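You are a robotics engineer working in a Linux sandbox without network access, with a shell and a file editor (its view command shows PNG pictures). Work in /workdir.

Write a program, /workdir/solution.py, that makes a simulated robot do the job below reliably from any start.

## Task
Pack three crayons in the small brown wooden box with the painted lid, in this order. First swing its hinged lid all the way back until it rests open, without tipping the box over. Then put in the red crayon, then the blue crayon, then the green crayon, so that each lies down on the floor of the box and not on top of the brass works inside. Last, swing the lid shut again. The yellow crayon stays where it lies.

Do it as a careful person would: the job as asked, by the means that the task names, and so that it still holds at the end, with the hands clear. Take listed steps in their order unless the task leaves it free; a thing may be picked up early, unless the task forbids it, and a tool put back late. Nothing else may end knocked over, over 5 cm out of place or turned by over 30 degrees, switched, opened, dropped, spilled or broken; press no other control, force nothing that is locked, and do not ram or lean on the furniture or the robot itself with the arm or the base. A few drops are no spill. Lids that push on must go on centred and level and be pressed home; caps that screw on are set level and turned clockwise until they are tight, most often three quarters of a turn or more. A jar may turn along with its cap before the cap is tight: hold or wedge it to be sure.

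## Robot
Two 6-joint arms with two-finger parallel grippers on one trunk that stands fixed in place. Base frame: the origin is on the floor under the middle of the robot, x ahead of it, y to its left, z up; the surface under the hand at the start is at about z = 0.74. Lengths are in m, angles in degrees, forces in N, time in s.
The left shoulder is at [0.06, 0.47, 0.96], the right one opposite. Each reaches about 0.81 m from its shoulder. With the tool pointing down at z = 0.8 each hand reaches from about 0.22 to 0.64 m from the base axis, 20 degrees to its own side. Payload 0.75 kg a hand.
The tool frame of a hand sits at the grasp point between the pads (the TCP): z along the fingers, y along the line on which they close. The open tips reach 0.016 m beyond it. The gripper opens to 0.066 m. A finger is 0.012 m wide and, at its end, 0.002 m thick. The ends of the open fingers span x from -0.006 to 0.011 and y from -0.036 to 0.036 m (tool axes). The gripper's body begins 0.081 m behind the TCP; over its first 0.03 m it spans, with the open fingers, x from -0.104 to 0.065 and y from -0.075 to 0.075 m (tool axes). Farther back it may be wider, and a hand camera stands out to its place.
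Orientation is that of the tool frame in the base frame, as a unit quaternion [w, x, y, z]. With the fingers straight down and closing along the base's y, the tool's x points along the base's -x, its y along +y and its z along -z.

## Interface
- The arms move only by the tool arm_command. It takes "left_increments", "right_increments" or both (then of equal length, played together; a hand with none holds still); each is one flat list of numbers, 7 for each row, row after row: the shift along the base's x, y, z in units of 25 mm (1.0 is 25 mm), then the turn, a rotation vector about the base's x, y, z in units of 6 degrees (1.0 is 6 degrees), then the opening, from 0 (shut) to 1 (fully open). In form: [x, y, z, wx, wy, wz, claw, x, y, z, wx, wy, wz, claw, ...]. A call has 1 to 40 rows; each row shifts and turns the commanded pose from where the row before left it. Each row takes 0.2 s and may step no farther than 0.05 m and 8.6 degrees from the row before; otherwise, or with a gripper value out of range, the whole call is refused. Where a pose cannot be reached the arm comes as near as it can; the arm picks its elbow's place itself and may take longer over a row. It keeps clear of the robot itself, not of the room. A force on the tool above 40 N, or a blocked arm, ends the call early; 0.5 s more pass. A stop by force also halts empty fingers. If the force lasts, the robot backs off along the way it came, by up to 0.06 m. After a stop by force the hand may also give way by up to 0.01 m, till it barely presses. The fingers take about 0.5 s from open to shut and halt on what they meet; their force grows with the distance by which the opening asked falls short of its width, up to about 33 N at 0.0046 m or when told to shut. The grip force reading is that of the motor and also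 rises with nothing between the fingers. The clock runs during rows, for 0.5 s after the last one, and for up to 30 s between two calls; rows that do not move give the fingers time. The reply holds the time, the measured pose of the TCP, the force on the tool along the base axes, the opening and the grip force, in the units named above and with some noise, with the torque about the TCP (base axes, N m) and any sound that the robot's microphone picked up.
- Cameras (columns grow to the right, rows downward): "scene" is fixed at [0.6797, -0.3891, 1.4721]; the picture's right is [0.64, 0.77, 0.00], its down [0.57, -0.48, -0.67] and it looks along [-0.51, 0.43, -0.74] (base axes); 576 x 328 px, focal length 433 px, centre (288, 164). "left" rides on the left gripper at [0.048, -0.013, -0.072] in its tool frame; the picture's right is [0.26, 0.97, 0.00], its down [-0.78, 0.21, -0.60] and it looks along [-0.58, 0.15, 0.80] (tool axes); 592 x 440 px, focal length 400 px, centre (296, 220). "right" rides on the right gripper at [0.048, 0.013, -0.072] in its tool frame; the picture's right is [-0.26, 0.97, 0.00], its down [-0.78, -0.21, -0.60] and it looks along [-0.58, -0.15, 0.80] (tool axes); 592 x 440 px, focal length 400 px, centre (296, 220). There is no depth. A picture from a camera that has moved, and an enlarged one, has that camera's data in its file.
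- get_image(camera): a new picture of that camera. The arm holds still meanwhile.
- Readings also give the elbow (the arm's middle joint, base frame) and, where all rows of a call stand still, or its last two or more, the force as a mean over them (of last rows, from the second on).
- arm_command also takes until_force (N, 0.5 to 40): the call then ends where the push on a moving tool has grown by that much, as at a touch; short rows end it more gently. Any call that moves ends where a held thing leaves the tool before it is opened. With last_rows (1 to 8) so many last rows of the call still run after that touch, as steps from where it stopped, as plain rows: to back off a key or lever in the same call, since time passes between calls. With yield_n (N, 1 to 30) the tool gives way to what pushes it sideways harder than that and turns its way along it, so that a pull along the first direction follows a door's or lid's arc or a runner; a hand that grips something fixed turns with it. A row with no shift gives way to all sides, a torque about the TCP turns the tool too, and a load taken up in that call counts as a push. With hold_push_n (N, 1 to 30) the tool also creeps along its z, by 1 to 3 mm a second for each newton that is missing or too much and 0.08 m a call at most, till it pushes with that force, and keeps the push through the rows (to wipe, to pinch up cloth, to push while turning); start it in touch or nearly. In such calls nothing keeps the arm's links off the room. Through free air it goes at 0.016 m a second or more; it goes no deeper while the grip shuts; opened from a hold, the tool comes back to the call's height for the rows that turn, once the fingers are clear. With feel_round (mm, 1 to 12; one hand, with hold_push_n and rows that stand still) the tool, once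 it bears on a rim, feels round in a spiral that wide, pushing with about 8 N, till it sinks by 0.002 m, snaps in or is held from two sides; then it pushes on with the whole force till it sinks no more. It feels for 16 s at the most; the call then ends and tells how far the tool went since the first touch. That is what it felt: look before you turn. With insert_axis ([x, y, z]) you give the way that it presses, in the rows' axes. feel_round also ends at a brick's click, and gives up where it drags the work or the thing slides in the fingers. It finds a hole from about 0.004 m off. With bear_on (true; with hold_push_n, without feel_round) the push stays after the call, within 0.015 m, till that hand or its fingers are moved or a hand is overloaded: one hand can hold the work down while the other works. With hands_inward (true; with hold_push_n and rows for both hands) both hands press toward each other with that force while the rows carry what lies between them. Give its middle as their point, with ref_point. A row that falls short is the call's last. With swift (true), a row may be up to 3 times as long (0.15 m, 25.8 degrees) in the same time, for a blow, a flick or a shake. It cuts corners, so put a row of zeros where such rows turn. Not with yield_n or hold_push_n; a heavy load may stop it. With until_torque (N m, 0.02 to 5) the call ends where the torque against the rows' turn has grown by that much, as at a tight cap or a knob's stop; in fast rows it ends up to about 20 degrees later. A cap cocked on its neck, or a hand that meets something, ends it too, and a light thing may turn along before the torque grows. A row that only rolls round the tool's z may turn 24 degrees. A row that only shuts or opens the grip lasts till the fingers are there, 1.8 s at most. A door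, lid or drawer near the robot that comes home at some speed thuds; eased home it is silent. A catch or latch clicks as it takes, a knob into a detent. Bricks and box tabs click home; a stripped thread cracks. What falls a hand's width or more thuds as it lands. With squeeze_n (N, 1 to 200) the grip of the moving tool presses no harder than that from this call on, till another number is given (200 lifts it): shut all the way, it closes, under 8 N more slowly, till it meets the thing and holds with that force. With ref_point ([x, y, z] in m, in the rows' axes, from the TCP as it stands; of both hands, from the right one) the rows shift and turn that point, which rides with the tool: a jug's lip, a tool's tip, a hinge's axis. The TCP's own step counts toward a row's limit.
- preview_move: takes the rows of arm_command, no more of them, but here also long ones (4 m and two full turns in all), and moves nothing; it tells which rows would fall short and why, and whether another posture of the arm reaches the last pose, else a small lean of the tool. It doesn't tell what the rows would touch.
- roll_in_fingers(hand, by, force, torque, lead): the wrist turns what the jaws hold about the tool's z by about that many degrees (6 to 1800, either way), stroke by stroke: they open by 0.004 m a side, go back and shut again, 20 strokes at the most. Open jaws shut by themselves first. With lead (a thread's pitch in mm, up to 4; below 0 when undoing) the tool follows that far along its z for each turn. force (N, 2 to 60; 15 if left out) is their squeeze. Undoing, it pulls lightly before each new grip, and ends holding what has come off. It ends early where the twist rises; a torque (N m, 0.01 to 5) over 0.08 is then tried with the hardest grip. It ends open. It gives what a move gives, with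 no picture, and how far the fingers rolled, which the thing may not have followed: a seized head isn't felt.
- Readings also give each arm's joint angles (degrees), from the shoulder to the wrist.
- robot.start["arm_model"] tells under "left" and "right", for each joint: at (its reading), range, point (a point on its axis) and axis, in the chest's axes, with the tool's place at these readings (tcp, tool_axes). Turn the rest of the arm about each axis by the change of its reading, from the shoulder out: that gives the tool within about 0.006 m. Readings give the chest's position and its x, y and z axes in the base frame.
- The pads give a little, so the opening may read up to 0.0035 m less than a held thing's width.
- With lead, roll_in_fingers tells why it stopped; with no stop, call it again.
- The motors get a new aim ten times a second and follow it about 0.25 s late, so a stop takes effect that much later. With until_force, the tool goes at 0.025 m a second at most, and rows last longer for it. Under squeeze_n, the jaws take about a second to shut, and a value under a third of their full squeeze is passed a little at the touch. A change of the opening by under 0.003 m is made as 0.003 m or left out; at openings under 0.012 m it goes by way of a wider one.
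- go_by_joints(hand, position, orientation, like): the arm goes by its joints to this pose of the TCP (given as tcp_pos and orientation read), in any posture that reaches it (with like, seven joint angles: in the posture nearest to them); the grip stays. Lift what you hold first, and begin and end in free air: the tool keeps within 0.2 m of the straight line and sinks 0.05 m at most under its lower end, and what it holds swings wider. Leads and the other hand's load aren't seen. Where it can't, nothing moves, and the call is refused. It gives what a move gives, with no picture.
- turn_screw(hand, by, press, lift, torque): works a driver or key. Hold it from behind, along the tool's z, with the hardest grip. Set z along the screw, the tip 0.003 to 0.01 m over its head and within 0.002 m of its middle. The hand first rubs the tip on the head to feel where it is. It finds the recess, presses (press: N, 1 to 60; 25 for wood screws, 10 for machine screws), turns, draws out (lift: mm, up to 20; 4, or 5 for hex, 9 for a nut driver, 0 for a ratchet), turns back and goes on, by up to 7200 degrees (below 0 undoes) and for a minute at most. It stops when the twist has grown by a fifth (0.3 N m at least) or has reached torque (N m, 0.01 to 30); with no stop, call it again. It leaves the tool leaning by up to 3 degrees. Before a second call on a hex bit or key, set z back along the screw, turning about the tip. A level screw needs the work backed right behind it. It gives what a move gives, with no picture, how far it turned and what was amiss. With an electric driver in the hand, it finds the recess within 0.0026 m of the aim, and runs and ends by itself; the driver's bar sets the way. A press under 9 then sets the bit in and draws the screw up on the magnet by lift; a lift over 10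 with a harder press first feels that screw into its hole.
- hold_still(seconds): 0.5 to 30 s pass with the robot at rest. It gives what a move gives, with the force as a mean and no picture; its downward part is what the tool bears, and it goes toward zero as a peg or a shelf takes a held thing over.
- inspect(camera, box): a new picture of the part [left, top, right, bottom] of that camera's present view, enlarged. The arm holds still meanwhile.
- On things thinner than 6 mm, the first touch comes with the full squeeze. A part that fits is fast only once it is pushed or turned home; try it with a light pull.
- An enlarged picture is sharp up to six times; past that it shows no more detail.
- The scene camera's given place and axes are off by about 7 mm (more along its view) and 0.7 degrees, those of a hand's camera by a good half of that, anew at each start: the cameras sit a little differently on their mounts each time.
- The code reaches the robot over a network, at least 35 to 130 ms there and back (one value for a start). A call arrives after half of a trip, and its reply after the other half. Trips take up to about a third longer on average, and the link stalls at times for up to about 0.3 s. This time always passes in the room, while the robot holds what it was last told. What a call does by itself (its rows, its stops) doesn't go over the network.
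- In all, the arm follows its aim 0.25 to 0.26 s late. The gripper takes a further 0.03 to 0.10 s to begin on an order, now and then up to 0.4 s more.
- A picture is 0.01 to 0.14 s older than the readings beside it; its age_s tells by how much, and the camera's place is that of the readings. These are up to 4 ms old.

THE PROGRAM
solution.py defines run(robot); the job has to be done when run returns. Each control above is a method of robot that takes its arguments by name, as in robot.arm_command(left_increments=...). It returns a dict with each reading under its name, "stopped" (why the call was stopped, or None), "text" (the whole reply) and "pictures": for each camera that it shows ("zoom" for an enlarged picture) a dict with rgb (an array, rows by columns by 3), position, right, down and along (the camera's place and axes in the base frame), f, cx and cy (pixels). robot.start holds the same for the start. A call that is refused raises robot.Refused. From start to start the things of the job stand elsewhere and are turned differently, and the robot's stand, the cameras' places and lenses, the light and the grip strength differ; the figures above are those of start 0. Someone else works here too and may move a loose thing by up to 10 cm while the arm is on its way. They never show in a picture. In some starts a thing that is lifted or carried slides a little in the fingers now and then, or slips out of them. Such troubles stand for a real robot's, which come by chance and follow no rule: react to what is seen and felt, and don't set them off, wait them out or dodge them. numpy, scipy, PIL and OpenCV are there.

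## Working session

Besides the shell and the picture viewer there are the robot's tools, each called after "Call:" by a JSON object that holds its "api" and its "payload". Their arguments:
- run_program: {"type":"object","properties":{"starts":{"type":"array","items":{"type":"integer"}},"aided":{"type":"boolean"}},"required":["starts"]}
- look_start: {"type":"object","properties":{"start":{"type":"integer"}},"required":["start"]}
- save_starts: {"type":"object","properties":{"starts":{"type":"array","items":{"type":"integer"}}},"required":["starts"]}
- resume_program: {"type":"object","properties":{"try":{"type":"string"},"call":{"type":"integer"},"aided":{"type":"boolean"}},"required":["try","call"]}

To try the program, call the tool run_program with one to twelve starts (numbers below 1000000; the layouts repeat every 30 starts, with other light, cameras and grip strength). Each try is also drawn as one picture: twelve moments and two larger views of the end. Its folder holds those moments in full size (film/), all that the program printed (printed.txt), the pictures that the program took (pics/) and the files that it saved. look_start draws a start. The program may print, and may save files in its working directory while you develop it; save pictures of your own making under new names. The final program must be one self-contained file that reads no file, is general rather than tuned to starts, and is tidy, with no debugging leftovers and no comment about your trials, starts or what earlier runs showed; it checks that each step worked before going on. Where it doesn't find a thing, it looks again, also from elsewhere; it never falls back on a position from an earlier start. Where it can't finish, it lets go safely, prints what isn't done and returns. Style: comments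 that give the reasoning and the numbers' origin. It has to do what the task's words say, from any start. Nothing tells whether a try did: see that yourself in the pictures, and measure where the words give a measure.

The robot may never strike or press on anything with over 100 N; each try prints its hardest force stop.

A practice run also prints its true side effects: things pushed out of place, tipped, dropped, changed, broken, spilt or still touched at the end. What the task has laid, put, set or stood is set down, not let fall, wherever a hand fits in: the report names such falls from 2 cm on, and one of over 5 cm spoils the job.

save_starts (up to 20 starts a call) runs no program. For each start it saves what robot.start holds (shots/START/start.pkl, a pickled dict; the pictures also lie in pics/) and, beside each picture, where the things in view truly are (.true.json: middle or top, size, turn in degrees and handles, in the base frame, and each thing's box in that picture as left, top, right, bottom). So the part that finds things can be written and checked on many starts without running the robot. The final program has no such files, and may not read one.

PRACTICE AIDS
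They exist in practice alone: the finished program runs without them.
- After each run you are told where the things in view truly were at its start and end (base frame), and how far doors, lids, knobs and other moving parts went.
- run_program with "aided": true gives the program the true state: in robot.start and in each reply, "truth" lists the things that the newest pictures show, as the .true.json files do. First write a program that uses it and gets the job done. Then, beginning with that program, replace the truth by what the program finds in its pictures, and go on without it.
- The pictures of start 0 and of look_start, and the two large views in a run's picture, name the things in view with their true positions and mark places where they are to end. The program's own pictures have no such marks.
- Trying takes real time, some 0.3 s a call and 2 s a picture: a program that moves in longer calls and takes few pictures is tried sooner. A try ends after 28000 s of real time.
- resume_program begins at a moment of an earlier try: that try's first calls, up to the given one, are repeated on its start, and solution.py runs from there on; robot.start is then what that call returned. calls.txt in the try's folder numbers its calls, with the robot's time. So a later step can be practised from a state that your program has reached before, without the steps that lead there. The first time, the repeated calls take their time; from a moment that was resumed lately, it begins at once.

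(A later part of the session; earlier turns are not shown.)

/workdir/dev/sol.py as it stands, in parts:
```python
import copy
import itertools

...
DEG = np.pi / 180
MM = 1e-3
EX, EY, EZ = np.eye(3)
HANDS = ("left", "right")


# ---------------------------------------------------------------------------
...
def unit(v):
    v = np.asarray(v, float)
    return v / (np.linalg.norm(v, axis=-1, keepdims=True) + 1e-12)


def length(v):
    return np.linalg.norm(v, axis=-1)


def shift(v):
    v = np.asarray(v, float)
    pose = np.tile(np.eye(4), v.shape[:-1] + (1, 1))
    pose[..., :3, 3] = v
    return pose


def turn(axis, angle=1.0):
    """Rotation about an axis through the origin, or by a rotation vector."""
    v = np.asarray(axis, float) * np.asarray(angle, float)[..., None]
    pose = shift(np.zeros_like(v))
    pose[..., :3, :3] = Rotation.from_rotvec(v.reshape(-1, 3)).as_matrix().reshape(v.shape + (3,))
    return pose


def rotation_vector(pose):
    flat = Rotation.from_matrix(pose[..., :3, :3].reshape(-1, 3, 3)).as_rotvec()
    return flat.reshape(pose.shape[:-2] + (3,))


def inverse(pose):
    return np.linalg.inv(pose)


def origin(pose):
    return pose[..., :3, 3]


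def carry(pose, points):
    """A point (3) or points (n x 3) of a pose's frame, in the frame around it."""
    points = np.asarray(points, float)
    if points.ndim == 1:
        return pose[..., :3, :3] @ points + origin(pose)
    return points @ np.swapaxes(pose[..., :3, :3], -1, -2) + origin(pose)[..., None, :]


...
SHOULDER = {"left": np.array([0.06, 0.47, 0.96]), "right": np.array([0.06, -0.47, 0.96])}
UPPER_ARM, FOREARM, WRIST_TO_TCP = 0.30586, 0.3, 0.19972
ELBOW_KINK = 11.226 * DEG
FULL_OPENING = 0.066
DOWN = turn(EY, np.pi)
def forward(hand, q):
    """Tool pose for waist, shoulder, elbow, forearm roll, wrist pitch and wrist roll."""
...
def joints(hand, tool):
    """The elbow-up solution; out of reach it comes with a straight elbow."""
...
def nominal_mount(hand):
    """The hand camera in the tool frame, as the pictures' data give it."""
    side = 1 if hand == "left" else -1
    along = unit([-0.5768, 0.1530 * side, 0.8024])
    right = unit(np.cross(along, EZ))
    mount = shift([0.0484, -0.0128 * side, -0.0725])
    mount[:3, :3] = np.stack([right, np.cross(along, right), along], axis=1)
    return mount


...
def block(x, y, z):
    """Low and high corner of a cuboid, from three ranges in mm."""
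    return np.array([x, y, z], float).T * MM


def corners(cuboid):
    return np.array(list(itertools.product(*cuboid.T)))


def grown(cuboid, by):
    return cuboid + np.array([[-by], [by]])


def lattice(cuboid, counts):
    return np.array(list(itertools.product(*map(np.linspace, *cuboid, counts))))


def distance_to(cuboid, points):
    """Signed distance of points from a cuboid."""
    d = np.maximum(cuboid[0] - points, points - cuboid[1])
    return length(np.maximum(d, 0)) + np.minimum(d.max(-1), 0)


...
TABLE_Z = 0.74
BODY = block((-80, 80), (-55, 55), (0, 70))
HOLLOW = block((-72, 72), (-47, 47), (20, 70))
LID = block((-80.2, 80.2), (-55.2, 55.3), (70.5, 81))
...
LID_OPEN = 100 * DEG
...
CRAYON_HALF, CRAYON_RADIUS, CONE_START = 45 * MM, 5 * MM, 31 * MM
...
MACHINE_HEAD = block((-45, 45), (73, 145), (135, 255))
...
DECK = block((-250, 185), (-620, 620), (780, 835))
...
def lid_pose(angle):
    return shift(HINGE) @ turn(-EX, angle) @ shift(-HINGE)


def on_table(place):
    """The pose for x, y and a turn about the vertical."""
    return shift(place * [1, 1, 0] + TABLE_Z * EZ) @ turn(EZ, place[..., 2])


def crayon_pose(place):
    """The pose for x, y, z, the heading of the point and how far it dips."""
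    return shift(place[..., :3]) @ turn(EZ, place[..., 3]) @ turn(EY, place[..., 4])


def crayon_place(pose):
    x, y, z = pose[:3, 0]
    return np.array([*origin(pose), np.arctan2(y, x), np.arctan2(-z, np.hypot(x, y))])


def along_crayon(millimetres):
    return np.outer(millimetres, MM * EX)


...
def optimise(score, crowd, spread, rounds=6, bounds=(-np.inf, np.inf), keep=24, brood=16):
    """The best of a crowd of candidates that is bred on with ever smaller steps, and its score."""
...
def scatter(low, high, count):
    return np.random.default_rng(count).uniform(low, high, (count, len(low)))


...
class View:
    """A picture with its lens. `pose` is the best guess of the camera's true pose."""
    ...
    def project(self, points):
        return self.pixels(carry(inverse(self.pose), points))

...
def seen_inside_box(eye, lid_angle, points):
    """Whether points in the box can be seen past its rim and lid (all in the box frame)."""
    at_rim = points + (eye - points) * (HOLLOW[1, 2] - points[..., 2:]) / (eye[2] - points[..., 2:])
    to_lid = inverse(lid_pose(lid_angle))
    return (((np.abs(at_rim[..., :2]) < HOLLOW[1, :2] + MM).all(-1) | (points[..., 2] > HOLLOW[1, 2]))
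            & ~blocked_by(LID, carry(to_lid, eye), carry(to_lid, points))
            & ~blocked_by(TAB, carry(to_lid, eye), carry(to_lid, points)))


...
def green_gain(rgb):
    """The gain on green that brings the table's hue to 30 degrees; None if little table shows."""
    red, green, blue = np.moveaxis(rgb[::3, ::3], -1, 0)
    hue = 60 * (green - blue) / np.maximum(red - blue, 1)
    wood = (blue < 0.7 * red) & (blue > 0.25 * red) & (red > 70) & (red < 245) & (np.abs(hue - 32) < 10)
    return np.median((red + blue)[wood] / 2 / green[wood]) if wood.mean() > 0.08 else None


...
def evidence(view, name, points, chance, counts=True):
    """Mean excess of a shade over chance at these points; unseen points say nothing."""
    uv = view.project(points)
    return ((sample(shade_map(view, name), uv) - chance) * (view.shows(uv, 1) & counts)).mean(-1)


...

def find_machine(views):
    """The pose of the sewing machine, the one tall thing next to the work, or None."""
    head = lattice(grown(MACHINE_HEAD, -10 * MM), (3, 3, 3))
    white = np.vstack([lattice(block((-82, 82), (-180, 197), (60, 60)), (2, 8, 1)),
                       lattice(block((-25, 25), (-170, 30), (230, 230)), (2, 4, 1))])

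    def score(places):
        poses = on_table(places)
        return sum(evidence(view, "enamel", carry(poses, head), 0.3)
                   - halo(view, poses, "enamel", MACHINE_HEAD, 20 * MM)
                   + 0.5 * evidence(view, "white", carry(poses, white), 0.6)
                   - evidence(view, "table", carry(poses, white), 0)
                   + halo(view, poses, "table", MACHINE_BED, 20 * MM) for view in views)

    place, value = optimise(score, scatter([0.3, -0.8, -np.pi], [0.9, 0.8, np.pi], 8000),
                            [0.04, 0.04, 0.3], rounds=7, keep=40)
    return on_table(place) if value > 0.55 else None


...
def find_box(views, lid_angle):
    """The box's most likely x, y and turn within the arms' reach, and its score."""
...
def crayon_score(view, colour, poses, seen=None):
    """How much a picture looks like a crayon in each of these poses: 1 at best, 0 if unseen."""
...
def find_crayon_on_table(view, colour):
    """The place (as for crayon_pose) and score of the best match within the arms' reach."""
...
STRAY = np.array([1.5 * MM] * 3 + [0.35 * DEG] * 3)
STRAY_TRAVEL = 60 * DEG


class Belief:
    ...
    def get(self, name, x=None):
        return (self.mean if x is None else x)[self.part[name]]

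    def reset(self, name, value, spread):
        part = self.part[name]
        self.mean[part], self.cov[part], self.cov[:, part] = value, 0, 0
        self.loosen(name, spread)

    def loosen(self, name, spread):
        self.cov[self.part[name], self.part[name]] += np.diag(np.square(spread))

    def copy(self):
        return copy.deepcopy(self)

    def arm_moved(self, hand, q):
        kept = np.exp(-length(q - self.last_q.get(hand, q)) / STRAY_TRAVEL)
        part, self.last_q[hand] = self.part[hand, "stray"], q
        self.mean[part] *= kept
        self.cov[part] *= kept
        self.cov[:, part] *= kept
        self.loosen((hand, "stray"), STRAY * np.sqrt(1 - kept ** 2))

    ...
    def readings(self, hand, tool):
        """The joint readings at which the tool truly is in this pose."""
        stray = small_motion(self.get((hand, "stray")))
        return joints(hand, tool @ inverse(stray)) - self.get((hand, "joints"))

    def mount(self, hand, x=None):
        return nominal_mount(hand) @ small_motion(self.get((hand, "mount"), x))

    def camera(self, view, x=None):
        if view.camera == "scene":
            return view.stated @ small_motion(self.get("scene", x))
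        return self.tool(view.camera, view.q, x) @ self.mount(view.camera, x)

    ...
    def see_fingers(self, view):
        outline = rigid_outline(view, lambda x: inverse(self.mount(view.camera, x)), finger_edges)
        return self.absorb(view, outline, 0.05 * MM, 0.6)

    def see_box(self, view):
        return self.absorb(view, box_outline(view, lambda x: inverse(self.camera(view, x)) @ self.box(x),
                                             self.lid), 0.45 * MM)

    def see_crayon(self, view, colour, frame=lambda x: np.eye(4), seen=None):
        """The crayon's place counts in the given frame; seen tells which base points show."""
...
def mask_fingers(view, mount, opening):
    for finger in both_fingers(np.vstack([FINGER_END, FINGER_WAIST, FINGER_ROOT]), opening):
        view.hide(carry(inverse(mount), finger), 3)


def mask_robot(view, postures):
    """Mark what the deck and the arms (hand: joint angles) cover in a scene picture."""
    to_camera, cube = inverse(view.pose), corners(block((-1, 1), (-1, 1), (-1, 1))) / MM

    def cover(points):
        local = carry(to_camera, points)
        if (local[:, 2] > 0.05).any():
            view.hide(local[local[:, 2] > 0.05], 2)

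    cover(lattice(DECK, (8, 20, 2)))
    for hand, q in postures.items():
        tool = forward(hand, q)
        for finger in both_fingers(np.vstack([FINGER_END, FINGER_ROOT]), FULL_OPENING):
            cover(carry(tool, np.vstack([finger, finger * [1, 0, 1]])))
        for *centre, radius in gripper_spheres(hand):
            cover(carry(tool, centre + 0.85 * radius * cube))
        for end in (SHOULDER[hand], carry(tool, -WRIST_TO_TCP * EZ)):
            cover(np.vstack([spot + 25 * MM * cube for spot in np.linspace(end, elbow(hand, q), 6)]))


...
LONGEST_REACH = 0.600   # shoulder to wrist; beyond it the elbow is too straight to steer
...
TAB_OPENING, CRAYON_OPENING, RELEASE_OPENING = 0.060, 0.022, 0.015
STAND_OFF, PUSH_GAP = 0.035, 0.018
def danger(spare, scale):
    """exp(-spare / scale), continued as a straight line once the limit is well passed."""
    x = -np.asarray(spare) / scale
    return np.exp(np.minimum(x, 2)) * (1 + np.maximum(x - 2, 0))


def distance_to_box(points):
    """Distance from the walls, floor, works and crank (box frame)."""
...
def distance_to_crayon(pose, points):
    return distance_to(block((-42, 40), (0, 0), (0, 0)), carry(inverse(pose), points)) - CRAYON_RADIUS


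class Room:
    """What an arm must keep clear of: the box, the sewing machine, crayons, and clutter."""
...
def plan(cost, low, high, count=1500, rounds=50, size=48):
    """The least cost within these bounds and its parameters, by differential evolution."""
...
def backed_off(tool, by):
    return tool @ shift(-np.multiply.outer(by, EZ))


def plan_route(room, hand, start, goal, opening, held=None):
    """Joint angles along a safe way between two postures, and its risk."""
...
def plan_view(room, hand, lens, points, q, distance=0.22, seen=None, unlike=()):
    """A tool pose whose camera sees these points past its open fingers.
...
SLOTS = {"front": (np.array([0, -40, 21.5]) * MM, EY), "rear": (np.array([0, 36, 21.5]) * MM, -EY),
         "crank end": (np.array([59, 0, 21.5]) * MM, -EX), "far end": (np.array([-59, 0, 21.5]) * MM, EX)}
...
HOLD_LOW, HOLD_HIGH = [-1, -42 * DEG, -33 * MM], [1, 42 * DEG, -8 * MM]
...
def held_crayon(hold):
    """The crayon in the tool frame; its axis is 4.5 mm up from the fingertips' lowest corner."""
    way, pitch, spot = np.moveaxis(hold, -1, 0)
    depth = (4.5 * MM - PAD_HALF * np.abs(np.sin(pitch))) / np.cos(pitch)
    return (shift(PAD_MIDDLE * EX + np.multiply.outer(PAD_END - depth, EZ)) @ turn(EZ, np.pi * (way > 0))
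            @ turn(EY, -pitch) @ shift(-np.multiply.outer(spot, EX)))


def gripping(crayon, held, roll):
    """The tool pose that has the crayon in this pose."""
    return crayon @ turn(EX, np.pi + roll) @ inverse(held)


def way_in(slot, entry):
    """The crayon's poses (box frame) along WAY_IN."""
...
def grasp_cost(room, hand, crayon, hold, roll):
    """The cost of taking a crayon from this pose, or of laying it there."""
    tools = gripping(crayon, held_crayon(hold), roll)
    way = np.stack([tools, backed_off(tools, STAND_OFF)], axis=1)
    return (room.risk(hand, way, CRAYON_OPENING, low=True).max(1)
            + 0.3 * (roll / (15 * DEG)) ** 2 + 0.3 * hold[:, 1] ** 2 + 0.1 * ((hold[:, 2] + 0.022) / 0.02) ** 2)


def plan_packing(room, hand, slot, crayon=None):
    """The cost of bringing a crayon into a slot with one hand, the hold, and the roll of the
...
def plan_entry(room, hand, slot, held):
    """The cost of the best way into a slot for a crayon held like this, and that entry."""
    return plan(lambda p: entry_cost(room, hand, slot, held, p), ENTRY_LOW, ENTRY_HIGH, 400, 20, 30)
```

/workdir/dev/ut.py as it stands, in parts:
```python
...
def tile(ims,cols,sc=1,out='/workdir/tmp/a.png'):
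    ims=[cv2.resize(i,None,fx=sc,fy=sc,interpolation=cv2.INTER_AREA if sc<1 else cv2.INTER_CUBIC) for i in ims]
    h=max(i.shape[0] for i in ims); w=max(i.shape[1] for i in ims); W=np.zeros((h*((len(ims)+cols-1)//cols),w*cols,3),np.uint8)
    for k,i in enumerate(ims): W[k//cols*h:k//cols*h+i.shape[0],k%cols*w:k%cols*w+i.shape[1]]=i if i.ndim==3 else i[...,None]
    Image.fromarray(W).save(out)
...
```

```bash
cd /workdir && cat >> src/p5_plan.py <<'E'


def plan_relay(room, giver, crayon, taker, hold, views):
    """Where one hand should lay a crayon down so that a hand can take it with the given hold.
    Gives the cost, the first hand's hold and roll, and the crayon's new pose."""
    around = lattice(block((-75, 75), (-36, 36), (-5, -5)), (7, 5, 1))
    # The table is convex, so it surely is under every place between the things on it.
    hull = cv2.convexHull(room.spots.astype(np.float32))

    def laid(p):
        return on_table(p[..., 4:]) @ shift(CRAYON_RADIUS * EZ)

    def cost(p):
        poses, level = laid(p), np.zeros(len(p))
        points = carry(poses, around)
        bare = np.max([evidence(view, "table", points[..., None, :], 0) for view in views], axis=0)
        gap = np.min([distance_to(SWEPT_BY_BOX, carry(inverse(room.box), points)),
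                      *(distance_to_crayon(other, points) for other in room.crayons)], axis=(0, 2))
        inside = [cv2.pointPolygonTest(hull, spot, True) for spot in p[:, 4:6].tolist()]
        return (grasp_cost(room, giver, crayon, p[:, :3], p[:, 3])
                + grasp_cost(room, giver, poses, p[:, :3], level)
                + grasp_cost(room, taker, poses, np.tile(hold, (len(p), 1)), level)
                + 3 * (1 - bare.mean(1)) + danger(gap, 8 * MM) + danger(np.add(inside, 0.04), 0.015))

    value, best = plan(cost, [*HOLD_LOW, -35 * DEG, 0.29, -0.2, -4], [1, 42 * DEG, 0.015, 35 * DEG, 0.55, 0.25, 4])
    return value, best[:3], best[3], laid(best)
E
sed -i 's/^CRANK = .*/&\nSWEPT_BY_BOX = block((-80, 118), (-68, 90), (0, 190))/' src/p5_plan.py
cat > src/p6_arm.py <<'E'


# ---------------------------------------------------------------------------
# Moving an arm whose joints are soft and sticky
# ---------------------------------------------------------------------------

class Setback(Exception):
    """A step went otherwise than planned; it is worth looking again and starting it anew."""


# Travel of the tool in one row of 0.2 s; a degree of turn counts as 4.3 mm.
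BRISK, GENTLE, CREEPING = 30 * MM, 8 * MM, 3 * MM


class Arm:
    def __init__(self, robot, hand, belief):
        self.robot, self.hand, self.belief = robot, hand, belief
        self.opening = FULL_OPENING
        self.aim = None                  # the commanded pose, once it is known
        self.way = np.zeros(6, int)      # the direction in which each joint last turned
        self.trim = np.zeros((3, 6))     # by direction, the lead that each joint still lacked
        self.read(robot.start)

    def read(self, reply):
        w, x, y, z = reply[self.hand + "_orientation"]
        pose = shift(reply[self.hand + "_tcp_pos"]) @ turn(Rotation.from_quat([x, y, z, w]).as_rotvec())
        self.q, self.width = joints(self.hand, pose), reply[self.hand + "_grip_width"]
        self.belief.arm_moved(self.hand, self.q)

    def tool(self):
        return self.belief.tool(self.hand, self.q)

    def aim_for(self, q):
        """The command that leaves the joints at q: it must lead them by their sag under gravity
        and, in the direction they turn, by their friction (degrees, from command minus reading)."""
        upper, fore = np.sin(q[1] + ELBOW_KINK), np.sin(q[1] + q[2])
        sag = np.array([0, 1.35 * upper + 0.55 * fore, 0.3 * fore, 0, 0, 0])
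        friction = np.array([0.14, 0.55 + 0.5 * abs(sag[1]), 0.4, 0.15, 0.28, 0.1])
        q = q + (friction * self.way - sag) * DEG + self.trim[self.way, range(6)]
        q[2] = max(q[2], ELBOW_KINK + 9 * DEG)   # a straighter arm counts as out of reach
        return forward(self.hand, q)

    def rows_to(self, aim):
        step, twist = origin(aim) - origin(self.aim), rotation_vector(aim @ inverse(self.aim))
        count = 1 + int(max(length(step) / 0.048, length(twist) / (8.4 * DEG)))
        self.aim = aim
        return [[*step / count / 0.025, *twist / count / (6 * DEG), self.opening / FULL_OPENING]] * count

    def synchronise(self):
        """Rows count from the commanded pose, which no reading tells; a move by joints sets it."""
        self.way[:] = 0
        self.aim = self.aim_for(self.q)
        x, y, z, w = Rotation.from_matrix(self.aim[:3, :3]).as_quat().tolist()
        try:
            self.read(self.robot.go_by_joints(hand=self.hand, position=origin(self.aim).tolist(),
                                              orientation=[w, x, y, z]))
        except self.robot.Refused:
            self.aim = forward(self.hand, self.q)

    def send(self, rows, **options):
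        for first in range(0, len(rows), 40):
            increments = np.ravel(rows[first:first + 40]).tolist()
            reply = self.robot.arm_command(**{self.hand + "_increments": increments}, **options)
            self.read(reply)
            if reply["stopped"] or "out of reach" in reply["text"]:
                self.aim = forward(self.hand, self.q)   # the robot goes on from where it stands
                raise Setback(reply["stopped"] or "a pose was out of reach")

    def follow(self, path, pace, touching=False):
        """Go through these joint readings and come to rest."""
        path = np.vstack([self.q, path])
        tools = forward(self.hand, path)
        travel = np.maximum(length(np.diff(origin(tools), axis=0)),
                            4.3 * MM / DEG * np.abs(np.diff(path, axis=0)).max(1))
        passed = np.append(0, np.cumsum(travel + 1e-9))
        stops = np.linspace(0, passed[-1], 2 + int(passed[-1] / pace))
        postures = np.stack([np.interp(stops, passed, column) for column in path.T], axis=1)
        rows, run = [], np.zeros(6)
        for before, q in zip(postures, postures[1:]):
            way = np.where(np.abs(q - before) > 0.005 * DEG, np.sign(q - before), 0).astype(int)
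            run = np.where(way == self.way, run, 0) + np.abs(q - before)
            self.way = way
            rows += self.rows_to(self.aim_for(q))
        self.send(rows + 2 * self.rows_to(self.aim))
        if not touching:
            lack = np.clip(path[-1] - self.q, -0.6 * DEG, 0.6 * DEG)
            self.trim[self.way, range(6)] += 0.8 * lack * (run > 0.15 * DEG)

    def move(self, tools, pace=GENTLE, touching=False):
        """Take the tool through these true poses."""
        self.follow(self.belief.readings(self.hand, np.asarray(tools)), pace, touching)

    def settle(self, tool, tolerance=1.2 * MM):
        """Mend what a move left over. The shoulder is too sticky for such small steps, so the
        other joints make them, which costs a fraction of a degree in the tool's attitude."""
        for _ in range(3):
            miss = origin(tool) - origin(self.tool())
            if length(miss) < tolerance:
                return
            if length(miss) > 5 * MM:
                self.move(tool, CREEPING)
                continue
            freedom = np.diag([1, 0, 1, 1, 1, 0])
            slope = (origin(forward(self.hand, self.q + 1e-4 * freedom)) - origin(forward(self.hand, self.q))) / 1e-4
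            self.follow(self.q + slope @ np.linalg.solve(slope.T @ slope + 1e-3 * np.eye(3), miss), CREEPING)

    def grip(self, opening, **options):
        """Set the fingers, with the arm's command eased so that it pushes on nothing."""
        self.way[:] = 0
        rows = self.rows_to(self.aim_for(self.q))
        self.opening = opening
        self.send(rows + 3 * self.rows_to(self.aim), **options)
E
cat > src/p7_job.py <<'E'


# ---------------------------------------------------------------------------
# Looking and getting about
# ---------------------------------------------------------------------------

COLOURS = ("red", "blue", "green", "yellow")
PARKED = {hand: shift([0.30, side * 0.42, 1.09]) @ DOWN for hand, side in zip(HANDS, (1, -1))}


def nearer_first(point):
    return sorted(HANDS, key=lambda hand: length(point - SHOULDER[hand]))


def raised(hand, tool, by):
    """A pose so much higher, drawn in towards the shoulder if that is out of reach."""
    tool = shift(by * EZ) @ tool
    arm = carry(tool, -WRIST_TO_TCP * EZ) - SHOULDER[hand]
    return shift(-unit(arm) * max(length(arm) - LONGEST_REACH + 0.012, 0)) @ tool


class Workplace:
    """The robot with all it knows of the table."""

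    def __init__(self, robot):
        self.robot, self.belief = robot, Belief()
        self.arms = {hand: Arm(robot, hand, self.belief) for hand in HANDS}
        self.out = set(HANDS)     # the hands that are not parked
        self.gains, self.lenses = {}, {}
        self.machine = None
        self.loose = {}           # colour: pose of a crayon on the table
        self.packed = {}          # colour: pose of a crayon in the box frame
        self.spots = []           # poses where crayons have lain
        self.held = None          # the crayon in the working hand's tool frame

    def room(self, without=None):
        box = self.belief.box()
        crayons = {**self.loose, **{colour: box @ pose for colour, pose in self.packed.items()}}
        crayons.pop(without, None)
        return Room(box, self.belief.lid(), self.machine, crayons.values(), self.spots)

    def develop(self, picture, camera):
        """A picture as a colour-balanced view in which the robot's own parts are masked."""
        arm = self.arms.get(camera)
        view = View(picture, camera, arm and arm.q)
        self.gains[camera] = green_gain(view.rgb) or self.gains.get(camera, 1.0)
        view.rgb[..., 1] *= self.gains[camera]
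        if arm and arm.opening == FULL_OPENING:
            self.belief.see_fingers(view)
        view.pose = self.belief.camera(view)
        if arm:
            mask_fingers(view, self.belief.mount(camera), arm.width)
        else:
            mask_robot(view, {hand: each.q for hand, each in self.arms.items()}, self.machine)
        return view

    def picture(self, camera):
        return self.develop(self.robot.get_image(camera=camera)["pictures"][camera], camera)

    def close_up(self, middle, radius):
        """The scene camera's enlarged view of this ball of space."""
        lens = self.lenses["scene"]
        half = min(radius * lens.f / length(middle - origin(lens.pose)), lens.size[1] / 2)
        centre = np.clip(lens.project(middle), half, lens.size - half)
        reply = self.robot.inspect(camera="scene", box=np.rint([*centre - half, *centre + half]).astype(int).tolist())
        return self.develop(reply["pictures"]["zoom"], "scene")

    def park(self, hands=HANDS):
        for hand in hands:
            if hand in self.out:
                self.route(hand, PARKED[hand])
                self.out.discard(hand)

    def route(self, hand, tool):
        arm, offsets = self.arms[hand], self.belief.get((hand, "joints"))
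        risk, path = plan_route(self.room(), hand, arm.q + offsets, self.belief.readings(hand, tool) + offsets,
                                max(arm.opening, arm.width), self.held)
        if risk > 1: note('route risk', hand, risk) #DEV
        arm.follow(path - offsets, BRISK)

    def travel(self, hand, tool, opening=None):
        """Bring a hand to a pose, with the other one out of the way and the fingers narrow meanwhile."""
        arm = self.arms[hand]
        self.park([other for other in HANDS if other != hand])
        self.out.add(hand)
        if opening is not None and opening < arm.opening:
            arm.grip(opening)
        self.route(hand, tool)
        if opening is not None and opening > arm.opening:
            arm.grip(opening)

    def look_at(self, hand, points, distance, seen=None, unlike=()):
        cost, tool = plan_view(self.room(), hand, self.lenses[hand], points, self.arms[hand].q, distance,
                               seen, [origin(view.pose) for view in unlike])
        if cost > 3: note('view cost', hand, cost) #DEV
        if cost > 9:
            raise Setback(f"the {hand} hand cannot get a view")
        self.travel(hand, tool, FULL_OPENING)
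        return self.picture(hand)

    def views_of_table(self):
        """Ever more pictures of the table: from the scene camera, then from over each part of it."""
        self.park()
        yield self.picture("scene")
        patch = lattice(block((-90, 90), (-90, 90), (0, 0)), (3, 3, 1))
        around_box = carry(self.belief.box(), np.array([(0, 13, 0), (14, 0, 0), (0, -12, 0), (-14, 0, 0)]) / 100)
        for spot in [(0.3, y, TABLE_Z) for y in (0.28, 0.1, -0.08, -0.26)] + list(around_box):
            with contextlib.suppress(Setback):
                yield self.look_at(nearer_first(spot)[0], patch + spot, 0.33)

    def get_ready(self):
        """Calibrate on the first pictures, find machine and box, and park both hands."""
        views = [self.develop(self.robot.start["pictures"][camera], camera) for camera in (*HANDS, "scene")]
        for view in views:
            self.lenses[view.camera] = lens = copy.copy(view)
            lens.pose = view.pose if view.camera == "scene" else self.belief.mount(view.camera)
        self.machine = find_machine(views)
        self.belief.reset("box", find_box(views, 0.0)[0], BOX_GUESS)
        for hand, arm in self.arms.items():
            arm.synchronise()
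            arm.move(raised(hand, arm.tool(), 0.05), BRISK)
        self.park()
        self.first_views = views + [self.picture("scene")]
        self.locate_box(self.first_views)
        for colour in COLOURS:
            self.notice(self.first_views, colour)

    def notice(self, views, colour, least=0.45):
        """Note where a crayon lies on the table, if these views show it."""
        for view in views:
            view.pose = self.belief.camera(view)
        place, score = max((find_crayon_on_table(view, colour) for view in views), key=lambda found: found[1])
        note('notice', colour, score, place) #DEV
        if score > least:
            self.loose[colour] = crayon_pose(place)
            self.spots.append(self.loose[colour])
        return score > least

    # -- the box ------------------------------------------------------------

    def box_points(self):
        lid = carry(lid_pose(self.belief.lid()), corners(LID))
        return carry(self.belief.box(), np.vstack([lattice(BODY, (3, 2, 2)), lid]))

    def locate_box(self, views):
        """Search these views, and then new ones, for the box."""
        views = list(views)
        for view in itertools.chain([None], self.views_of_table()):
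            views += [view] if view else []
            if not views:
                continue
            place, score = find_box(views, self.belief.lid())
            trial = self.belief.copy()
            trial.reset("box", place, BOX_GUESS)
            shares = [trial.see_box(view) for view in reversed(views)]
            note('locate box', score, shares) #DEV
            if score > 0.3 and max(shares) > 0.6:
                return self.belief.adopt(trial)
        raise Setback("the box is nowhere to be seen")

    def track_box(self, view, nudge=1.0, lid_angles=()):
        """Follow the box in a new view: it may have been nudged by some mm, or been moved far by
        someone, and its lid may be near any of the given angles. Tells whether it was seen."""
        def fit(trial):
            return trial.see_box(view), trial

        def near(angle):
            trial = self.belief.copy()
            trial.loosen("box", nudge * np.array([MM, MM, 0.6 * DEG]))
            if angle is not None:
                trial.reset("lid", angle, [5 * DEG])
            return trial

        share, best = max((fit(near(angle)) for angle in list(lid_angles) or [None]), key=cost_of)
        if share < 0.8:
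            place, score = find_box([view], best.lid())
            far = near(best.lid() if len(lid_angles) else None)
            far.reset("box", place, BOX_GUESS)
            far_share = far.see_box(view) if score > 0.3 else 0
            note('  far', score, far_share) #DEV
            if far_share > max(share + 0.12, 0.65):
                share, best = far_share, far
        if share:
            self.belief.adopt(best)
            view.pose = self.belief.camera(view)
        note('track', view.camera, share, box=self) #DEV
        return share > 0

    def survey_box(self, hand, nudge=1.0, lid_angles=()):
        """Measure box and lid from two sides with the hand that is going to work on them."""
        views = []
        for _ in range(5):
            view = self.look_at(hand, self.box_points(), 0.27, unlike=views)
            if self.track_box(view, *(() if views else (nudge, lid_angles))):
                views.append(view)
                if len(views) == 2:
                    return views
            elif not views:
                self.locate_box([])
        raise Setback("the box cannot be made out")

    # -- crayons ------------------------------------------------------------

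    def shown_in_box(self, view):
        to_box = inverse(self.belief.box())
        return lambda points: seen_inside_box(carry(to_box, origin(view.pose)), self.belief.lid(),
                                              carry(to_box, points))

    def crayon(self):
        return crayon_pose(self.belief.get("crayon"))

    def measure_on_table(self, colour, hand=None):
        """Look closely where a crayon was last seen; tells whether it lies thereabouts."""
        pose = self.loose.pop(colour)
        around = carry(pose, lattice(block((-55, 55), (-30, 30), (0, 0)), (5, 3, 1)))
        view = self.look_at(hand or nearer_first(origin(pose))[0], around, 0.19)
        if not self.notice([view], colour):
            return False
        self.belief.reset("crayon", crayon_place(self.loose.pop(colour)), [0.012, 0.012, 0.2 * MM, 6 * DEG, 0.2 * DEG])
        share = self.belief.see_crayon(view, colour)
        note('on table', colour, share, crayon=self) #DEV
        if not share:
            return False
        self.loose[colour] = self.crayon()
        for other in set(COLOURS) - {colour, *self.packed}:
            self.notice([view], other, 0.55)
        return True

    def measure_in_box(self, colour, hand, expected=None):
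        """Look into the box from two sides; tells whether the crayon is in or on it."""
        places = (lattice(grown(HOLLOW, -7 * MM), (5, 4, 1)) if expected is None
                  else carry(expected, lattice(block((-45, 45), (-6, 6), (0, 0)), (5, 2, 1))))

        def seen(eyes):
            eyes = carry(inverse(self.belief.box()), eyes)[:, None]
            return seen_inside_box(eyes, self.belief.lid(), places).mean(1)

        views = []
        for nudge in (3.0, 0.2):
            views.append(self.look_at(hand, carry(self.belief.box(), places), 0.23, seen, views))
            self.track_box(views[-1], nudge)
        for view in views:
            view.pose = self.belief.camera(view)
        place, score = find_crayon_in_box(views, colour, self.belief.box(), [self.shown_in_box(v) for v in views])
        self.belief.reset("crayon", place, [2 * MM, 2 * MM, 3 * MM, 2 * DEG, 4 * DEG])
        note('in box', colour, score, crayon=self) #DEV
        shares = [self.belief.see_crayon(view, colour, seen=self.shown_in_box(view)) for view in views]
        note('in box', colour, shares, crayon=self) #DEV
        return score > 0.25

    def locate_crayon(self, colour):
        """Find a crayon on the table or in the box and measure its pose."""
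        if colour in self.loose and self.measure_on_table(colour):
            return
        for number, view in enumerate(self.views_of_table()):
            if self.notice([view], colour, 0.3) and self.measure_on_table(colour):
                return
            if number == 4 and self.measure_in_box(colour, nearer_first(origin(self.belief.box()))[0]):
                return
        raise Setback(f"the {colour} crayon is nowhere to be seen")


# ---------------------------------------------------------------------------
# The job
# ---------------------------------------------------------------------------

LID_AJAR = 55 * DEG     # from here on the fingers can get under the lid to push it
TOO_COSTLY = 8.0


class Job(Workplace):
    def back_out(self):
        """After a setback, take the working hand straight back from whatever it touches."""
        for hand in self.out:
            arm = self.arms[hand]
            if self.held is not None and arm.width < CRAYON_RADIUS:
                self.held = None
            with contextlib.suppress(Setback):
                if self.held is None and arm.opening < arm.width - 4 * MM:
                    arm.grip(min(arm.width + 0.012, FULL_OPENING))
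                if origin(arm.tool())[2] < TABLE_Z + 0.21:
                    arm.move(raised(hand, backed_off(arm.tool(), STAND_OFF), 0))
                arm.synchronise()

    # -- the lid ------------------------------------------------------------

    def plan_lid(self, goal):
        """The hand, planner and end angle for the next part of the lid's way."""
        angle, room = self.belief.lid(), self.room()
        pinch = goal > angle and angle < LID_AJAR - 15 * DEG
        planner, options = plan_pinch if pinch else plan_push, []
        for extra, end in enumerate([LID_AJAR] if pinch else [goal, (angle + goal) / 2]):
            for hand in sorted(nearer_first(origin(room.box)), key=lambda hand: hand not in self.out):
                options.append((planner(room, hand, angle, end)[0] + 0.5 * extra, hand, planner, end))
                if options[-1][0] < 0.5 + 0.5 * extra:
                    return options[-1][1:]
        return min(options, key=cost_of)[1:]

    def swing_lid(self, goal):
        """One attempt at a part of the lid's way; tells whether the lid is at the goal afterwards."""
        hand, planner, end = self.plan_lid(goal)
        if hand not in self.out:
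            views = self.survey_box(hand)
            self.machine = find_machine(self.first_views + views, self.machine)
            note('machine', machine=self) #DEV
        start = self.belief.lid()
        cost, tools = planner(self.room(), hand, start, end)
        note(planner.__name__, hand, cost, start / DEG, end / DEG) #DEV
        if cost > TOO_COSTLY:
            raise Setback("no hand can get at the lid")
        try:
            (self.pinch_lid if planner is plan_pinch else self.push_lid)(hand, tools, start, end)
        except Setback as why:
            print("Lid:", why)
            self.back_out()
        self.survey_box(hand, 5.0, np.linspace(start, end, 2 + int(abs(end - start) / (14 * DEG))))
        return self.belief.lid() > LID_OPEN - 2 * DEG if goal else self.belief.lid() < 1.2 * DEG

    def approach_box(self, hand, tool, opening=None):
        """Go to a pose given in the box frame, making sure on the way that the box is still there."""
        box = self.belief.box()
        clear = max(TABLE_Z + 0.24 - origin(box @ tool)[2], 0.03)
        for goal in (raised(hand, box @ tool, clear), box @ tool):
            self.travel(hand, goal, opening)
            self.track_box(self.close_up(carry(box, 0.08 * EZ), 0.17), 0.3)
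            if length(carry(self.belief.box(), corners(BODY)) - carry(box, corners(BODY))).max() > 0.012:
                raise Setback("the box has been moved")

    def pinch_lid(self, hand, tools, start, end):
        """Pinch the tab from its sides, where it can swivel between the pads, and follow its arc."""
        arm = self.arms[hand]
        self.approach_box(hand, backed_off(tools(start), STAND_OFF), TAB_OPENING)
        self.track_box(self.picture(hand), 0.3)
        path = self.belief.box() @ tools(np.linspace(start, end, 12))
        arm.move(backed_off(path[0], [0.026, 0.016]))
        arm.move(path[0], CREEPING)
        arm.settle(path[0])
        arm.grip(0, squeeze_n=12)
        note('tab width', arm.width, miss=(arm, path[0])) #DEV
        if not 0.03 < arm.width < 0.046:
            raise Setback("the fingers missed the tab")
        arm.move(path[1:], 5 * MM, touching=True)
        arm.grip(TAB_OPENING)
        arm.move(backed_off(arm.tool(), STAND_OFF))

    def push_lid(self, hand, tools, start, end):
        """Push the lid round with shut fingers; at either stop ease it home with 4 mm to spare."""
        arm = self.arms[hand]
        self.approach_box(hand, backed_off(tools(start, PUSH_GAP), STAND_OFF), 0)
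        box = self.belief.box()
        path = box @ tools(np.linspace(start, end, 12))
        arm.move(box @ tools(start, PUSH_GAP))
        arm.move(path[:-1], 6 * MM, touching=True)
        arm.move(box @ tools(end, -4 * MM), 2 * MM, touching=True)
        note('pushed', miss=(arm, box @ tools(end, -4 * MM))) #DEV
        arm.move(backed_off(box @ tools(end, PUSH_GAP), [0, STAND_OFF]))

    # -- the crayons --------------------------------------------------------

    def free_slots(self):
        return [slot for slot, (middle, _) in SLOTS.items()
                if all(length(origin(pose) - middle) > 0.03 for pose in self.packed.values())]

    def is_packed(self, colour):
        """Whether the crayon just measured lies on the floor: there its axis is 25 mm over the
        table, on the lowest part of the works 39 mm."""
        pose = inverse(self.belief.box()) @ self.crayon()
        ends = carry(pose, along_crayon([-38, 38]))
        if (distance_to(HOLLOW, ends) < 0).all() and ends[:, 2].max() < 32 * MM:
            self.packed[colour] = pose
        return colour in self.packed

    def pack(self, colour):
        """One attempt to bring a crayon into the box or nearer to it; tells whether it is packed."""
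        if self.held is not None:
            self.lay_down(self.taken_from)
        if self.astray != colour or not self.measure_in_box(colour, nearer_first(origin(self.belief.box()))[0]):
            self.locate_crayon(colour)
        if self.is_packed(colour):
            return True
        room, crayon = self.room(without=colour), self.crayon()
        pairs = list(itertools.product(HANDS, self.free_slots()))
        cost, hold, roll, hand, slot = min(((*plan_packing(room, *pair, crayon), *pair) for pair in pairs), key=cost_of)
        note('direct', colour, cost, hand, slot, hold / [1, DEG, MM], roll / DEG) #DEV
        if cost > 1.2:
            easier, hold_then, _, taker = min(((*plan_packing(room, *pair), pair[0]) for pair in pairs), key=cost_of)
            if easier + 0.6 < cost and self.relay(colour, room, crayon, taker, hold_then, cost - easier):
                return False
        if cost > TOO_COSTLY:
            raise Setback(f"no hand can bring the {colour} crayon into the box")
        self.take(colour, hand, hold, roll)
        expected = self.put_in(colour, hand, slot)
        return self.measure_in_box(colour, hand, expected) and self.is_packed(colour)

    def relay(self, colour, room, crayon, taker, hold, worth):
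        """Lay a crayon where it can be taken with a better hold, if that costs less than it is worth."""
        self.park()
        views = self.first_views[:2] + [self.picture("scene")]
        cost, hold, roll, spot, giver = min(
            ((*plan_relay(room, hand, crayon, taker, hold, views), hand) for hand in HANDS), key=cost_of)
        note('relay', cost, giver, taker, hold / [1, DEG, MM], roll / DEG, crayon_place(spot)) #DEV
        if cost > min(worth, TOO_COSTLY):
            return False
        self.take(colour, giver, hold, roll)
        self.lay_down(spot)
        return True

    def take(self, colour, hand, hold, roll):
        arm, held = self.arms[hand], held_crayon(hold)
        in_box = origin(self.crayon())[2] > TABLE_Z + 0.015
        self.travel(hand, backed_off(gripping(self.crayon(), held, roll), STAND_OFF), CRAYON_OPENING)
        view = self.picture(hand)
        self.belief.loosen("crayon", [2 * MM, 2 * MM, 0, DEG, 0])
        share = self.belief.see_crayon(view, colour, seen=self.shown_in_box(view) if in_box else None)
        note('hover', share, crayon=self) #DEV
        if not share:
            raise Setback(f"the {colour} crayon is not where it was")
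        grasp = gripping(self.crayon(), held, roll)
        arm.move(backed_off(grasp, [0.026, 0.014]))
        arm.settle(backed_off(grasp, 0.014), 1.5 * MM)
        # Aiming 2 mm too low lets the table itself set the depth of the grasp.
        arm.move(shift(-2 * MM * EZ) @ grasp, CREEPING, touching=True)
        note('down', miss=(arm, grasp)) #DEV
        arm.grip(0, squeeze_n=20)
        note('grip', arm.width, miss=(arm, grasp)) #DEV
        if not 7 * MM < arm.width < 12.5 * MM:
            raise Setback(f"the fingers missed the {colour} crayon")
        self.loose.pop(colour, None)
        self.carried, self.taken_from, self.astray = colour, self.crayon(), None
        self.held = shift(carry(inverse(arm.tool()), origin(grasp)) * [1, 0, 1]) @ held
        arm.move(backed_off(grasp, STAND_OFF))

    def check_hold(self, hand):
        """Measure the crayon between the fingers anew, since it may have slid on the way."""
        arm, view = self.arms[hand], self.picture(hand)
        if arm.width < CRAYON_RADIUS:
            raise Setback(f"the {self.carried} crayon slipped out of the fingers")
        trial = self.belief.copy()
        trial.reset("crayon", 0, [5 * MM, 0.4 * MM, 2.5 * MM, 0.6 * DEG, 4 * DEG])
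        share = trial.see_crayon(view, self.carried, lambda x: trial.tool(hand, view.q, x) @ self.held)
        if share:
            self.held = self.held @ crayon_pose(trial.get("crayon"))
        note('hold', share, trial.get("crayon") / [MM, MM, MM, DEG, DEG], held=(self, arm)) #DEV
        return view

    def let_go(self, arm, opening):
        arm.grip(opening)
        self.held = None

    def lay_down(self, pose):
        """Set the held crayon down in this pose."""
        hand, = self.out
        arm = self.arms[hand]
        self.travel(hand, backed_off(gripping(pose, self.held, 0), STAND_OFF))
        self.check_hold(hand)
        tool = gripping(pose, self.held, 0)
        arm.move(backed_off(tool, 0.012))
        arm.move(shift(-2 * MM * EZ) @ tool, CREEPING, touching=True)
        note('laid', miss=(arm, tool)) #DEV
        self.let_go(arm, CRAYON_OPENING)
        self.loose[self.carried] = pose
        arm.move(backed_off(tool, STAND_OFF))

    def put_in(self, colour, hand, slot):
        """Slide the held crayon into a slot and let go; gives the pose in which it should now lie."""
        arm = self.arms[hand]

        def tools():
            return gripping(way_in(slot, entry), self.held, entry[2])

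        self.astray = colour
        cost, entry = plan_entry(self.room(), hand, slot, self.held)
        note('entry', cost, entry / [1, DEG, DEG, MM]) #DEV
        self.approach_box(hand, tools()[0])
        self.check_hold(hand)
        arm.move(self.belief.box() @ tools()[:2])
        arm.settle(self.belief.box() @ tools()[1])
        self.check_hold(hand)
        path = self.belief.box() @ tools()
        arm.move(path[2], CREEPING)
        arm.move(path[3:], 2 * MM, touching=True)
        note('inserted', miss=(arm, path[-1]), held=(self, arm), peek=self) #DEV
        self.let_go(arm, RELEASE_OPENING)
        arm.move(path[1::-1])
        return crayon_pose(np.array([*SLOTS[slot][0] + 3.5 * MM * EZ, crayon_place(way_in(slot, entry)[-1])[3], 0]))

    # -- all of it ----------------------------------------------------------

    def persist(self, attempt, *arguments):
        """Repeat an attempt until it reports that its step is done."""
        for _ in range(8):
            try:
                if attempt(*arguments):
                    return True
            except Setback as why:
                print("Setback:", why)
                self.back_out()
        return False

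    def do(self):
        """Do the steps in their order; gives those that are left undone."""
        steps = [("open the lid", self.swing_lid, LID_OPEN),
                 *((f"pack the {colour} crayon", self.pack, colour) for colour in COLOURS[:3]),
                 ("shut the lid", self.swing_lid, 0.0)]
        self.astray = None
        with contextlib.suppress(Setback):
            self.get_ready()
            while steps and self.persist(*steps[0][1:]):
                print("Done:", steps.pop(0)[0])
        with contextlib.suppress(Setback):
            if self.held is not None:
                self.lay_down(self.taken_from)
            self.park()
        return [step[0] for step in steps]


def run(robot):
    undone = Job(robot).do()
    if undone:
        print("Not done:", ", ".join(undone))
E
python - <<'E'
import re
s=open('src/p1_geom.py').read(); s=s.replace("import copy\n","import contextlib\nimport copy\n",1); s=s.replace('HANDS = ("left", "right")\n','HANDS = ("left", "right")\ndef note(*a, **k): pass #DEV\n'); open('src/p1_geom.py','w').write(s)
s=open('src/p2_edges.py').read()
s=s.replace("/ (eye[2] - points[..., 2:])","/ (eye[..., 2:] - points[..., 2:])")
open('src/p2_edges.py','w').write(s)
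s=open('src/p3_find.py').read()
s=s.replace("def find_machine(views):","def find_machine(views, before=None):").replace("return on_table(place) if value > 0.55 else None","return on_table(place) if value > 0.55 else before")
s+='''

def find_crayon_in_box(views, colour, box, seen):
    """The same for a crayon lying or leaning anywhere in the box; seen belongs to each view."""
    def score(places):
        poses = crayon_pose(places)
        sunk = np.maximum(3 * MM - distance_to_box(carry(poses, along_crayon([-38, -12, 12, 34]))), 0).max(1)
        return np.mean([crayon_score(view, colour, box @ poses, shown) for view, shown in zip(views, seen)],
                       axis=0) - 40 * sunk

    lying = [[*middle, np.arctan2(*inward[:2]) + way, 0] for middle, inward in SLOTS.values() for way in (0, np.pi)]
    spread = np.array([14 * MM, 7 * MM, 5 * MM, 5 * DEG, 2 * DEG])
    crowds = (np.vstack([place + scatter(-spread * [1, 1, 0, 1, 1], spread, 250) for place in lying]),
              scatter([-0.07, -0.05, 0.025, -np.pi, -0.8], [0.07, 0.05, 0.078, np.pi, 0.8], 20000))
    place, value = max((optimise(score, crowd, [4 * MM, 4 * MM, 4 * MM, 8 * DEG, 8 * DEG], 7, keep=50)
                        for crowd in crowds), key=lambda found: found[1])
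    return crayon_place(box @ crayon_pose(place)), value
'''
open('src/p3_find.py','w').write(s)
s=open('src/p4_belief.py').read()
s=s.replace("STRAY_TRAVEL = 60 * DEG\n","STRAY_TRAVEL = 60 * DEG\nBOX_GUESS = [0.02, 0.02, 8 * DEG]   # how far off a search by colour may be\n")
s=s.replace("    def arm_moved(","    def adopt(self, other):\n        self.mean, self.cov = other.mean, other.cov\n\n    def arm_moved(")
s=s.replace("def mask_robot(view, postures):","def mask_robot(view, postures, machine):").replace("what the deck and the arms (hand: joint angles) cover","what the deck, the arms (hand: joint angles) and the sewing machine cover")
s=s.replace("    cover(lattice(DECK, (8, 20, 2)))\n","    cover(lattice(DECK, (8, 20, 2)))\n    if machine is not None:\n        cover(carry(machine, corners(MACHINE_HEAD)))\n")
open('src/p4_belief.py','w').write(s)
s=open('src/p5_plan.py').read()
s=re.sub(r"    print\('   (pinch|push)',hand,round\(value,2\),(.*)\) #DEV",r"    note('   \1',hand,value,\2) #DEV",s)
open('src/p5_plan.py','w').write(s)
E
cat > dev/harness.py <<'E'
"""Dev wrapper: logs every call, compares beliefs with the truth in aided runs."""
import sys; sys.path.insert(0,'/workdir/dev')
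import sol, pickle, time, traceback, builtins
from sol import *
class Rec:
    def __init__(s,robot):
        s.r=robot; s.start=robot.start; s.Refused=robot.Refused; s.log=[('start',{},dict(robot.start))]; s.truth=robot.start.get('truth'); s.f=open('notes.txt','w',buffering=1); s.aided=bool(s.truth)
    def __getattr__(s,n):
        def call(**k):
            o=getattr(s.r,n)(**k); s.log.append((n,k,o))
            if o.get('truth') and o.get('pictures'): s.truth=o['truth']
            return o
        return call
def fmt(a):
    if isinstance(a,(float,np.floating)): return f'{a:.3g}'
    if isinstance(a,(list,tuple,np.ndarray)): return '['+' '.join(fmt(x) for x in a)+']'
    return str(a)
def tbox(T):
    b=[t for t in T or () if t['name']=='music box']
    return (shift([*b[0]['centre'][:2],0.74])@turn(EZ,b[0]['yaw']*DEG),b[0]['tilt']) if b else (None,None)
def cmp_crayon(R,job,P):
    B,_=tbox(R.truth); C=[t for t in R.truth or () if t['name']=='wax crayon']; p=crayon_place(P)
    o=f" inbox {fmt((crayon_place(inverse(job.belief.box())@P)/[MM,MM,MM,DEG,DEG]).round(1))}"
    if not C: return o
    t=min(C,key=lambda t:length(t['centre']-origin(P)))
    o+=f" err {fmt(((origin(P)-t['centre'])/MM).round(1))} yaw {(p[3]/DEG-t['yaw']-90+180)%360-180:.0f} dip {p[4]/DEG:.0f}/{t['tilt']}"
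    if B is not None and length(origin(B)-t['centre'])<.2: o+=f" true inbox {fmt((carry(inverse(B),t['centre'])/MM).round())} z {fmt((np.array(t['foot_top_z'])-.74)/MM)}"
    return o
def make_note(R):
    def note(*a,box=None,crayon=None,miss=None,held=None,peek=None,machine=None):
        o=f'{len(R.log)-1:3d} '+' '.join(fmt(x) for x in a)
        if peek and R.aided: R.get_image(camera=held[1].hand); R.get_image(camera='scene'); box=peek
        if box:
            B,tilt=tbox(R.truth); L=[t['now'] for t in R.truth or () if t['name']=='music box lid']
            o+=f" box {fmt((box.belief.get('box')/[MM,MM,DEG]).round())} lid {box.belief.lid()/DEG:.1f}"
            if B is not None: D=inverse(B)@box.belief.box(); o+=f" /{fmt(L)} err {fmt((origin(D)[:2]/MM).round(1))} {rotation_vector(D)[2]/DEG:.1f}"+(f' TILT {tilt}' if tilt else '')
        if machine and machine.machine is not None:
            o+=fmt([*origin(machine.machine)[:2],rotation_vector(machine.machine)[2]/DEG])
            M=[t for t in R.start.get('truth') or () if t['name']=='sewing machine']
            if M: o+=f" true {M[0]['centre']} {M[0]['yaw']+90}"
        if crayon: o+=cmp_crayon(R,crayon,crayon.crayon())
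        if held: o+=cmp_crayon(R,held[0],held[1].tool()@held[0].held)
        if miss:
            F=[e[2][miss[0].hand+'_contact_force'] for e in R.log if miss[0].hand+'_contact_force' in e[2]][-1]
            o+=f" miss {fmt(((origin(miss[0].tool())-origin(miss[1]))/MM).round(1))} {length(rotation_vector(inverse(miss[1])@miss[0].tool()))/DEG:.1f} F {fmt(F)}"
        print(o,file=R.f)
    return note
def run(robot):
    R=Rec(robot); sol.note=make_note(R); t=time.process_time()
    def pr(*a):
        sol.note('##',*a)
        if a[0]!='Done:': builtins.print(*[str(x)[:110] for x in a])
    sol.print=pr
    try: sol.run(R)
    except Exception: traceback.print_exc(); traceback.print_exc(file=R.f)
    finally:
        pickle.dump(R.log,open('log.pkl','wb')); print('calls',len(R.log),'cpu',round(time.process_time()-t))
E
cat > solution.py <<'E'
import sys; sys.path.insert(0,'/workdir/dev')
from harness import run
E
dev/build.sh; python -c "import sys; sys.path.insert(0,'dev'); import harness"; df -h /workdir | tail -1
```

```text
/dev/vda        252G  1.8G   80G   3% /
```

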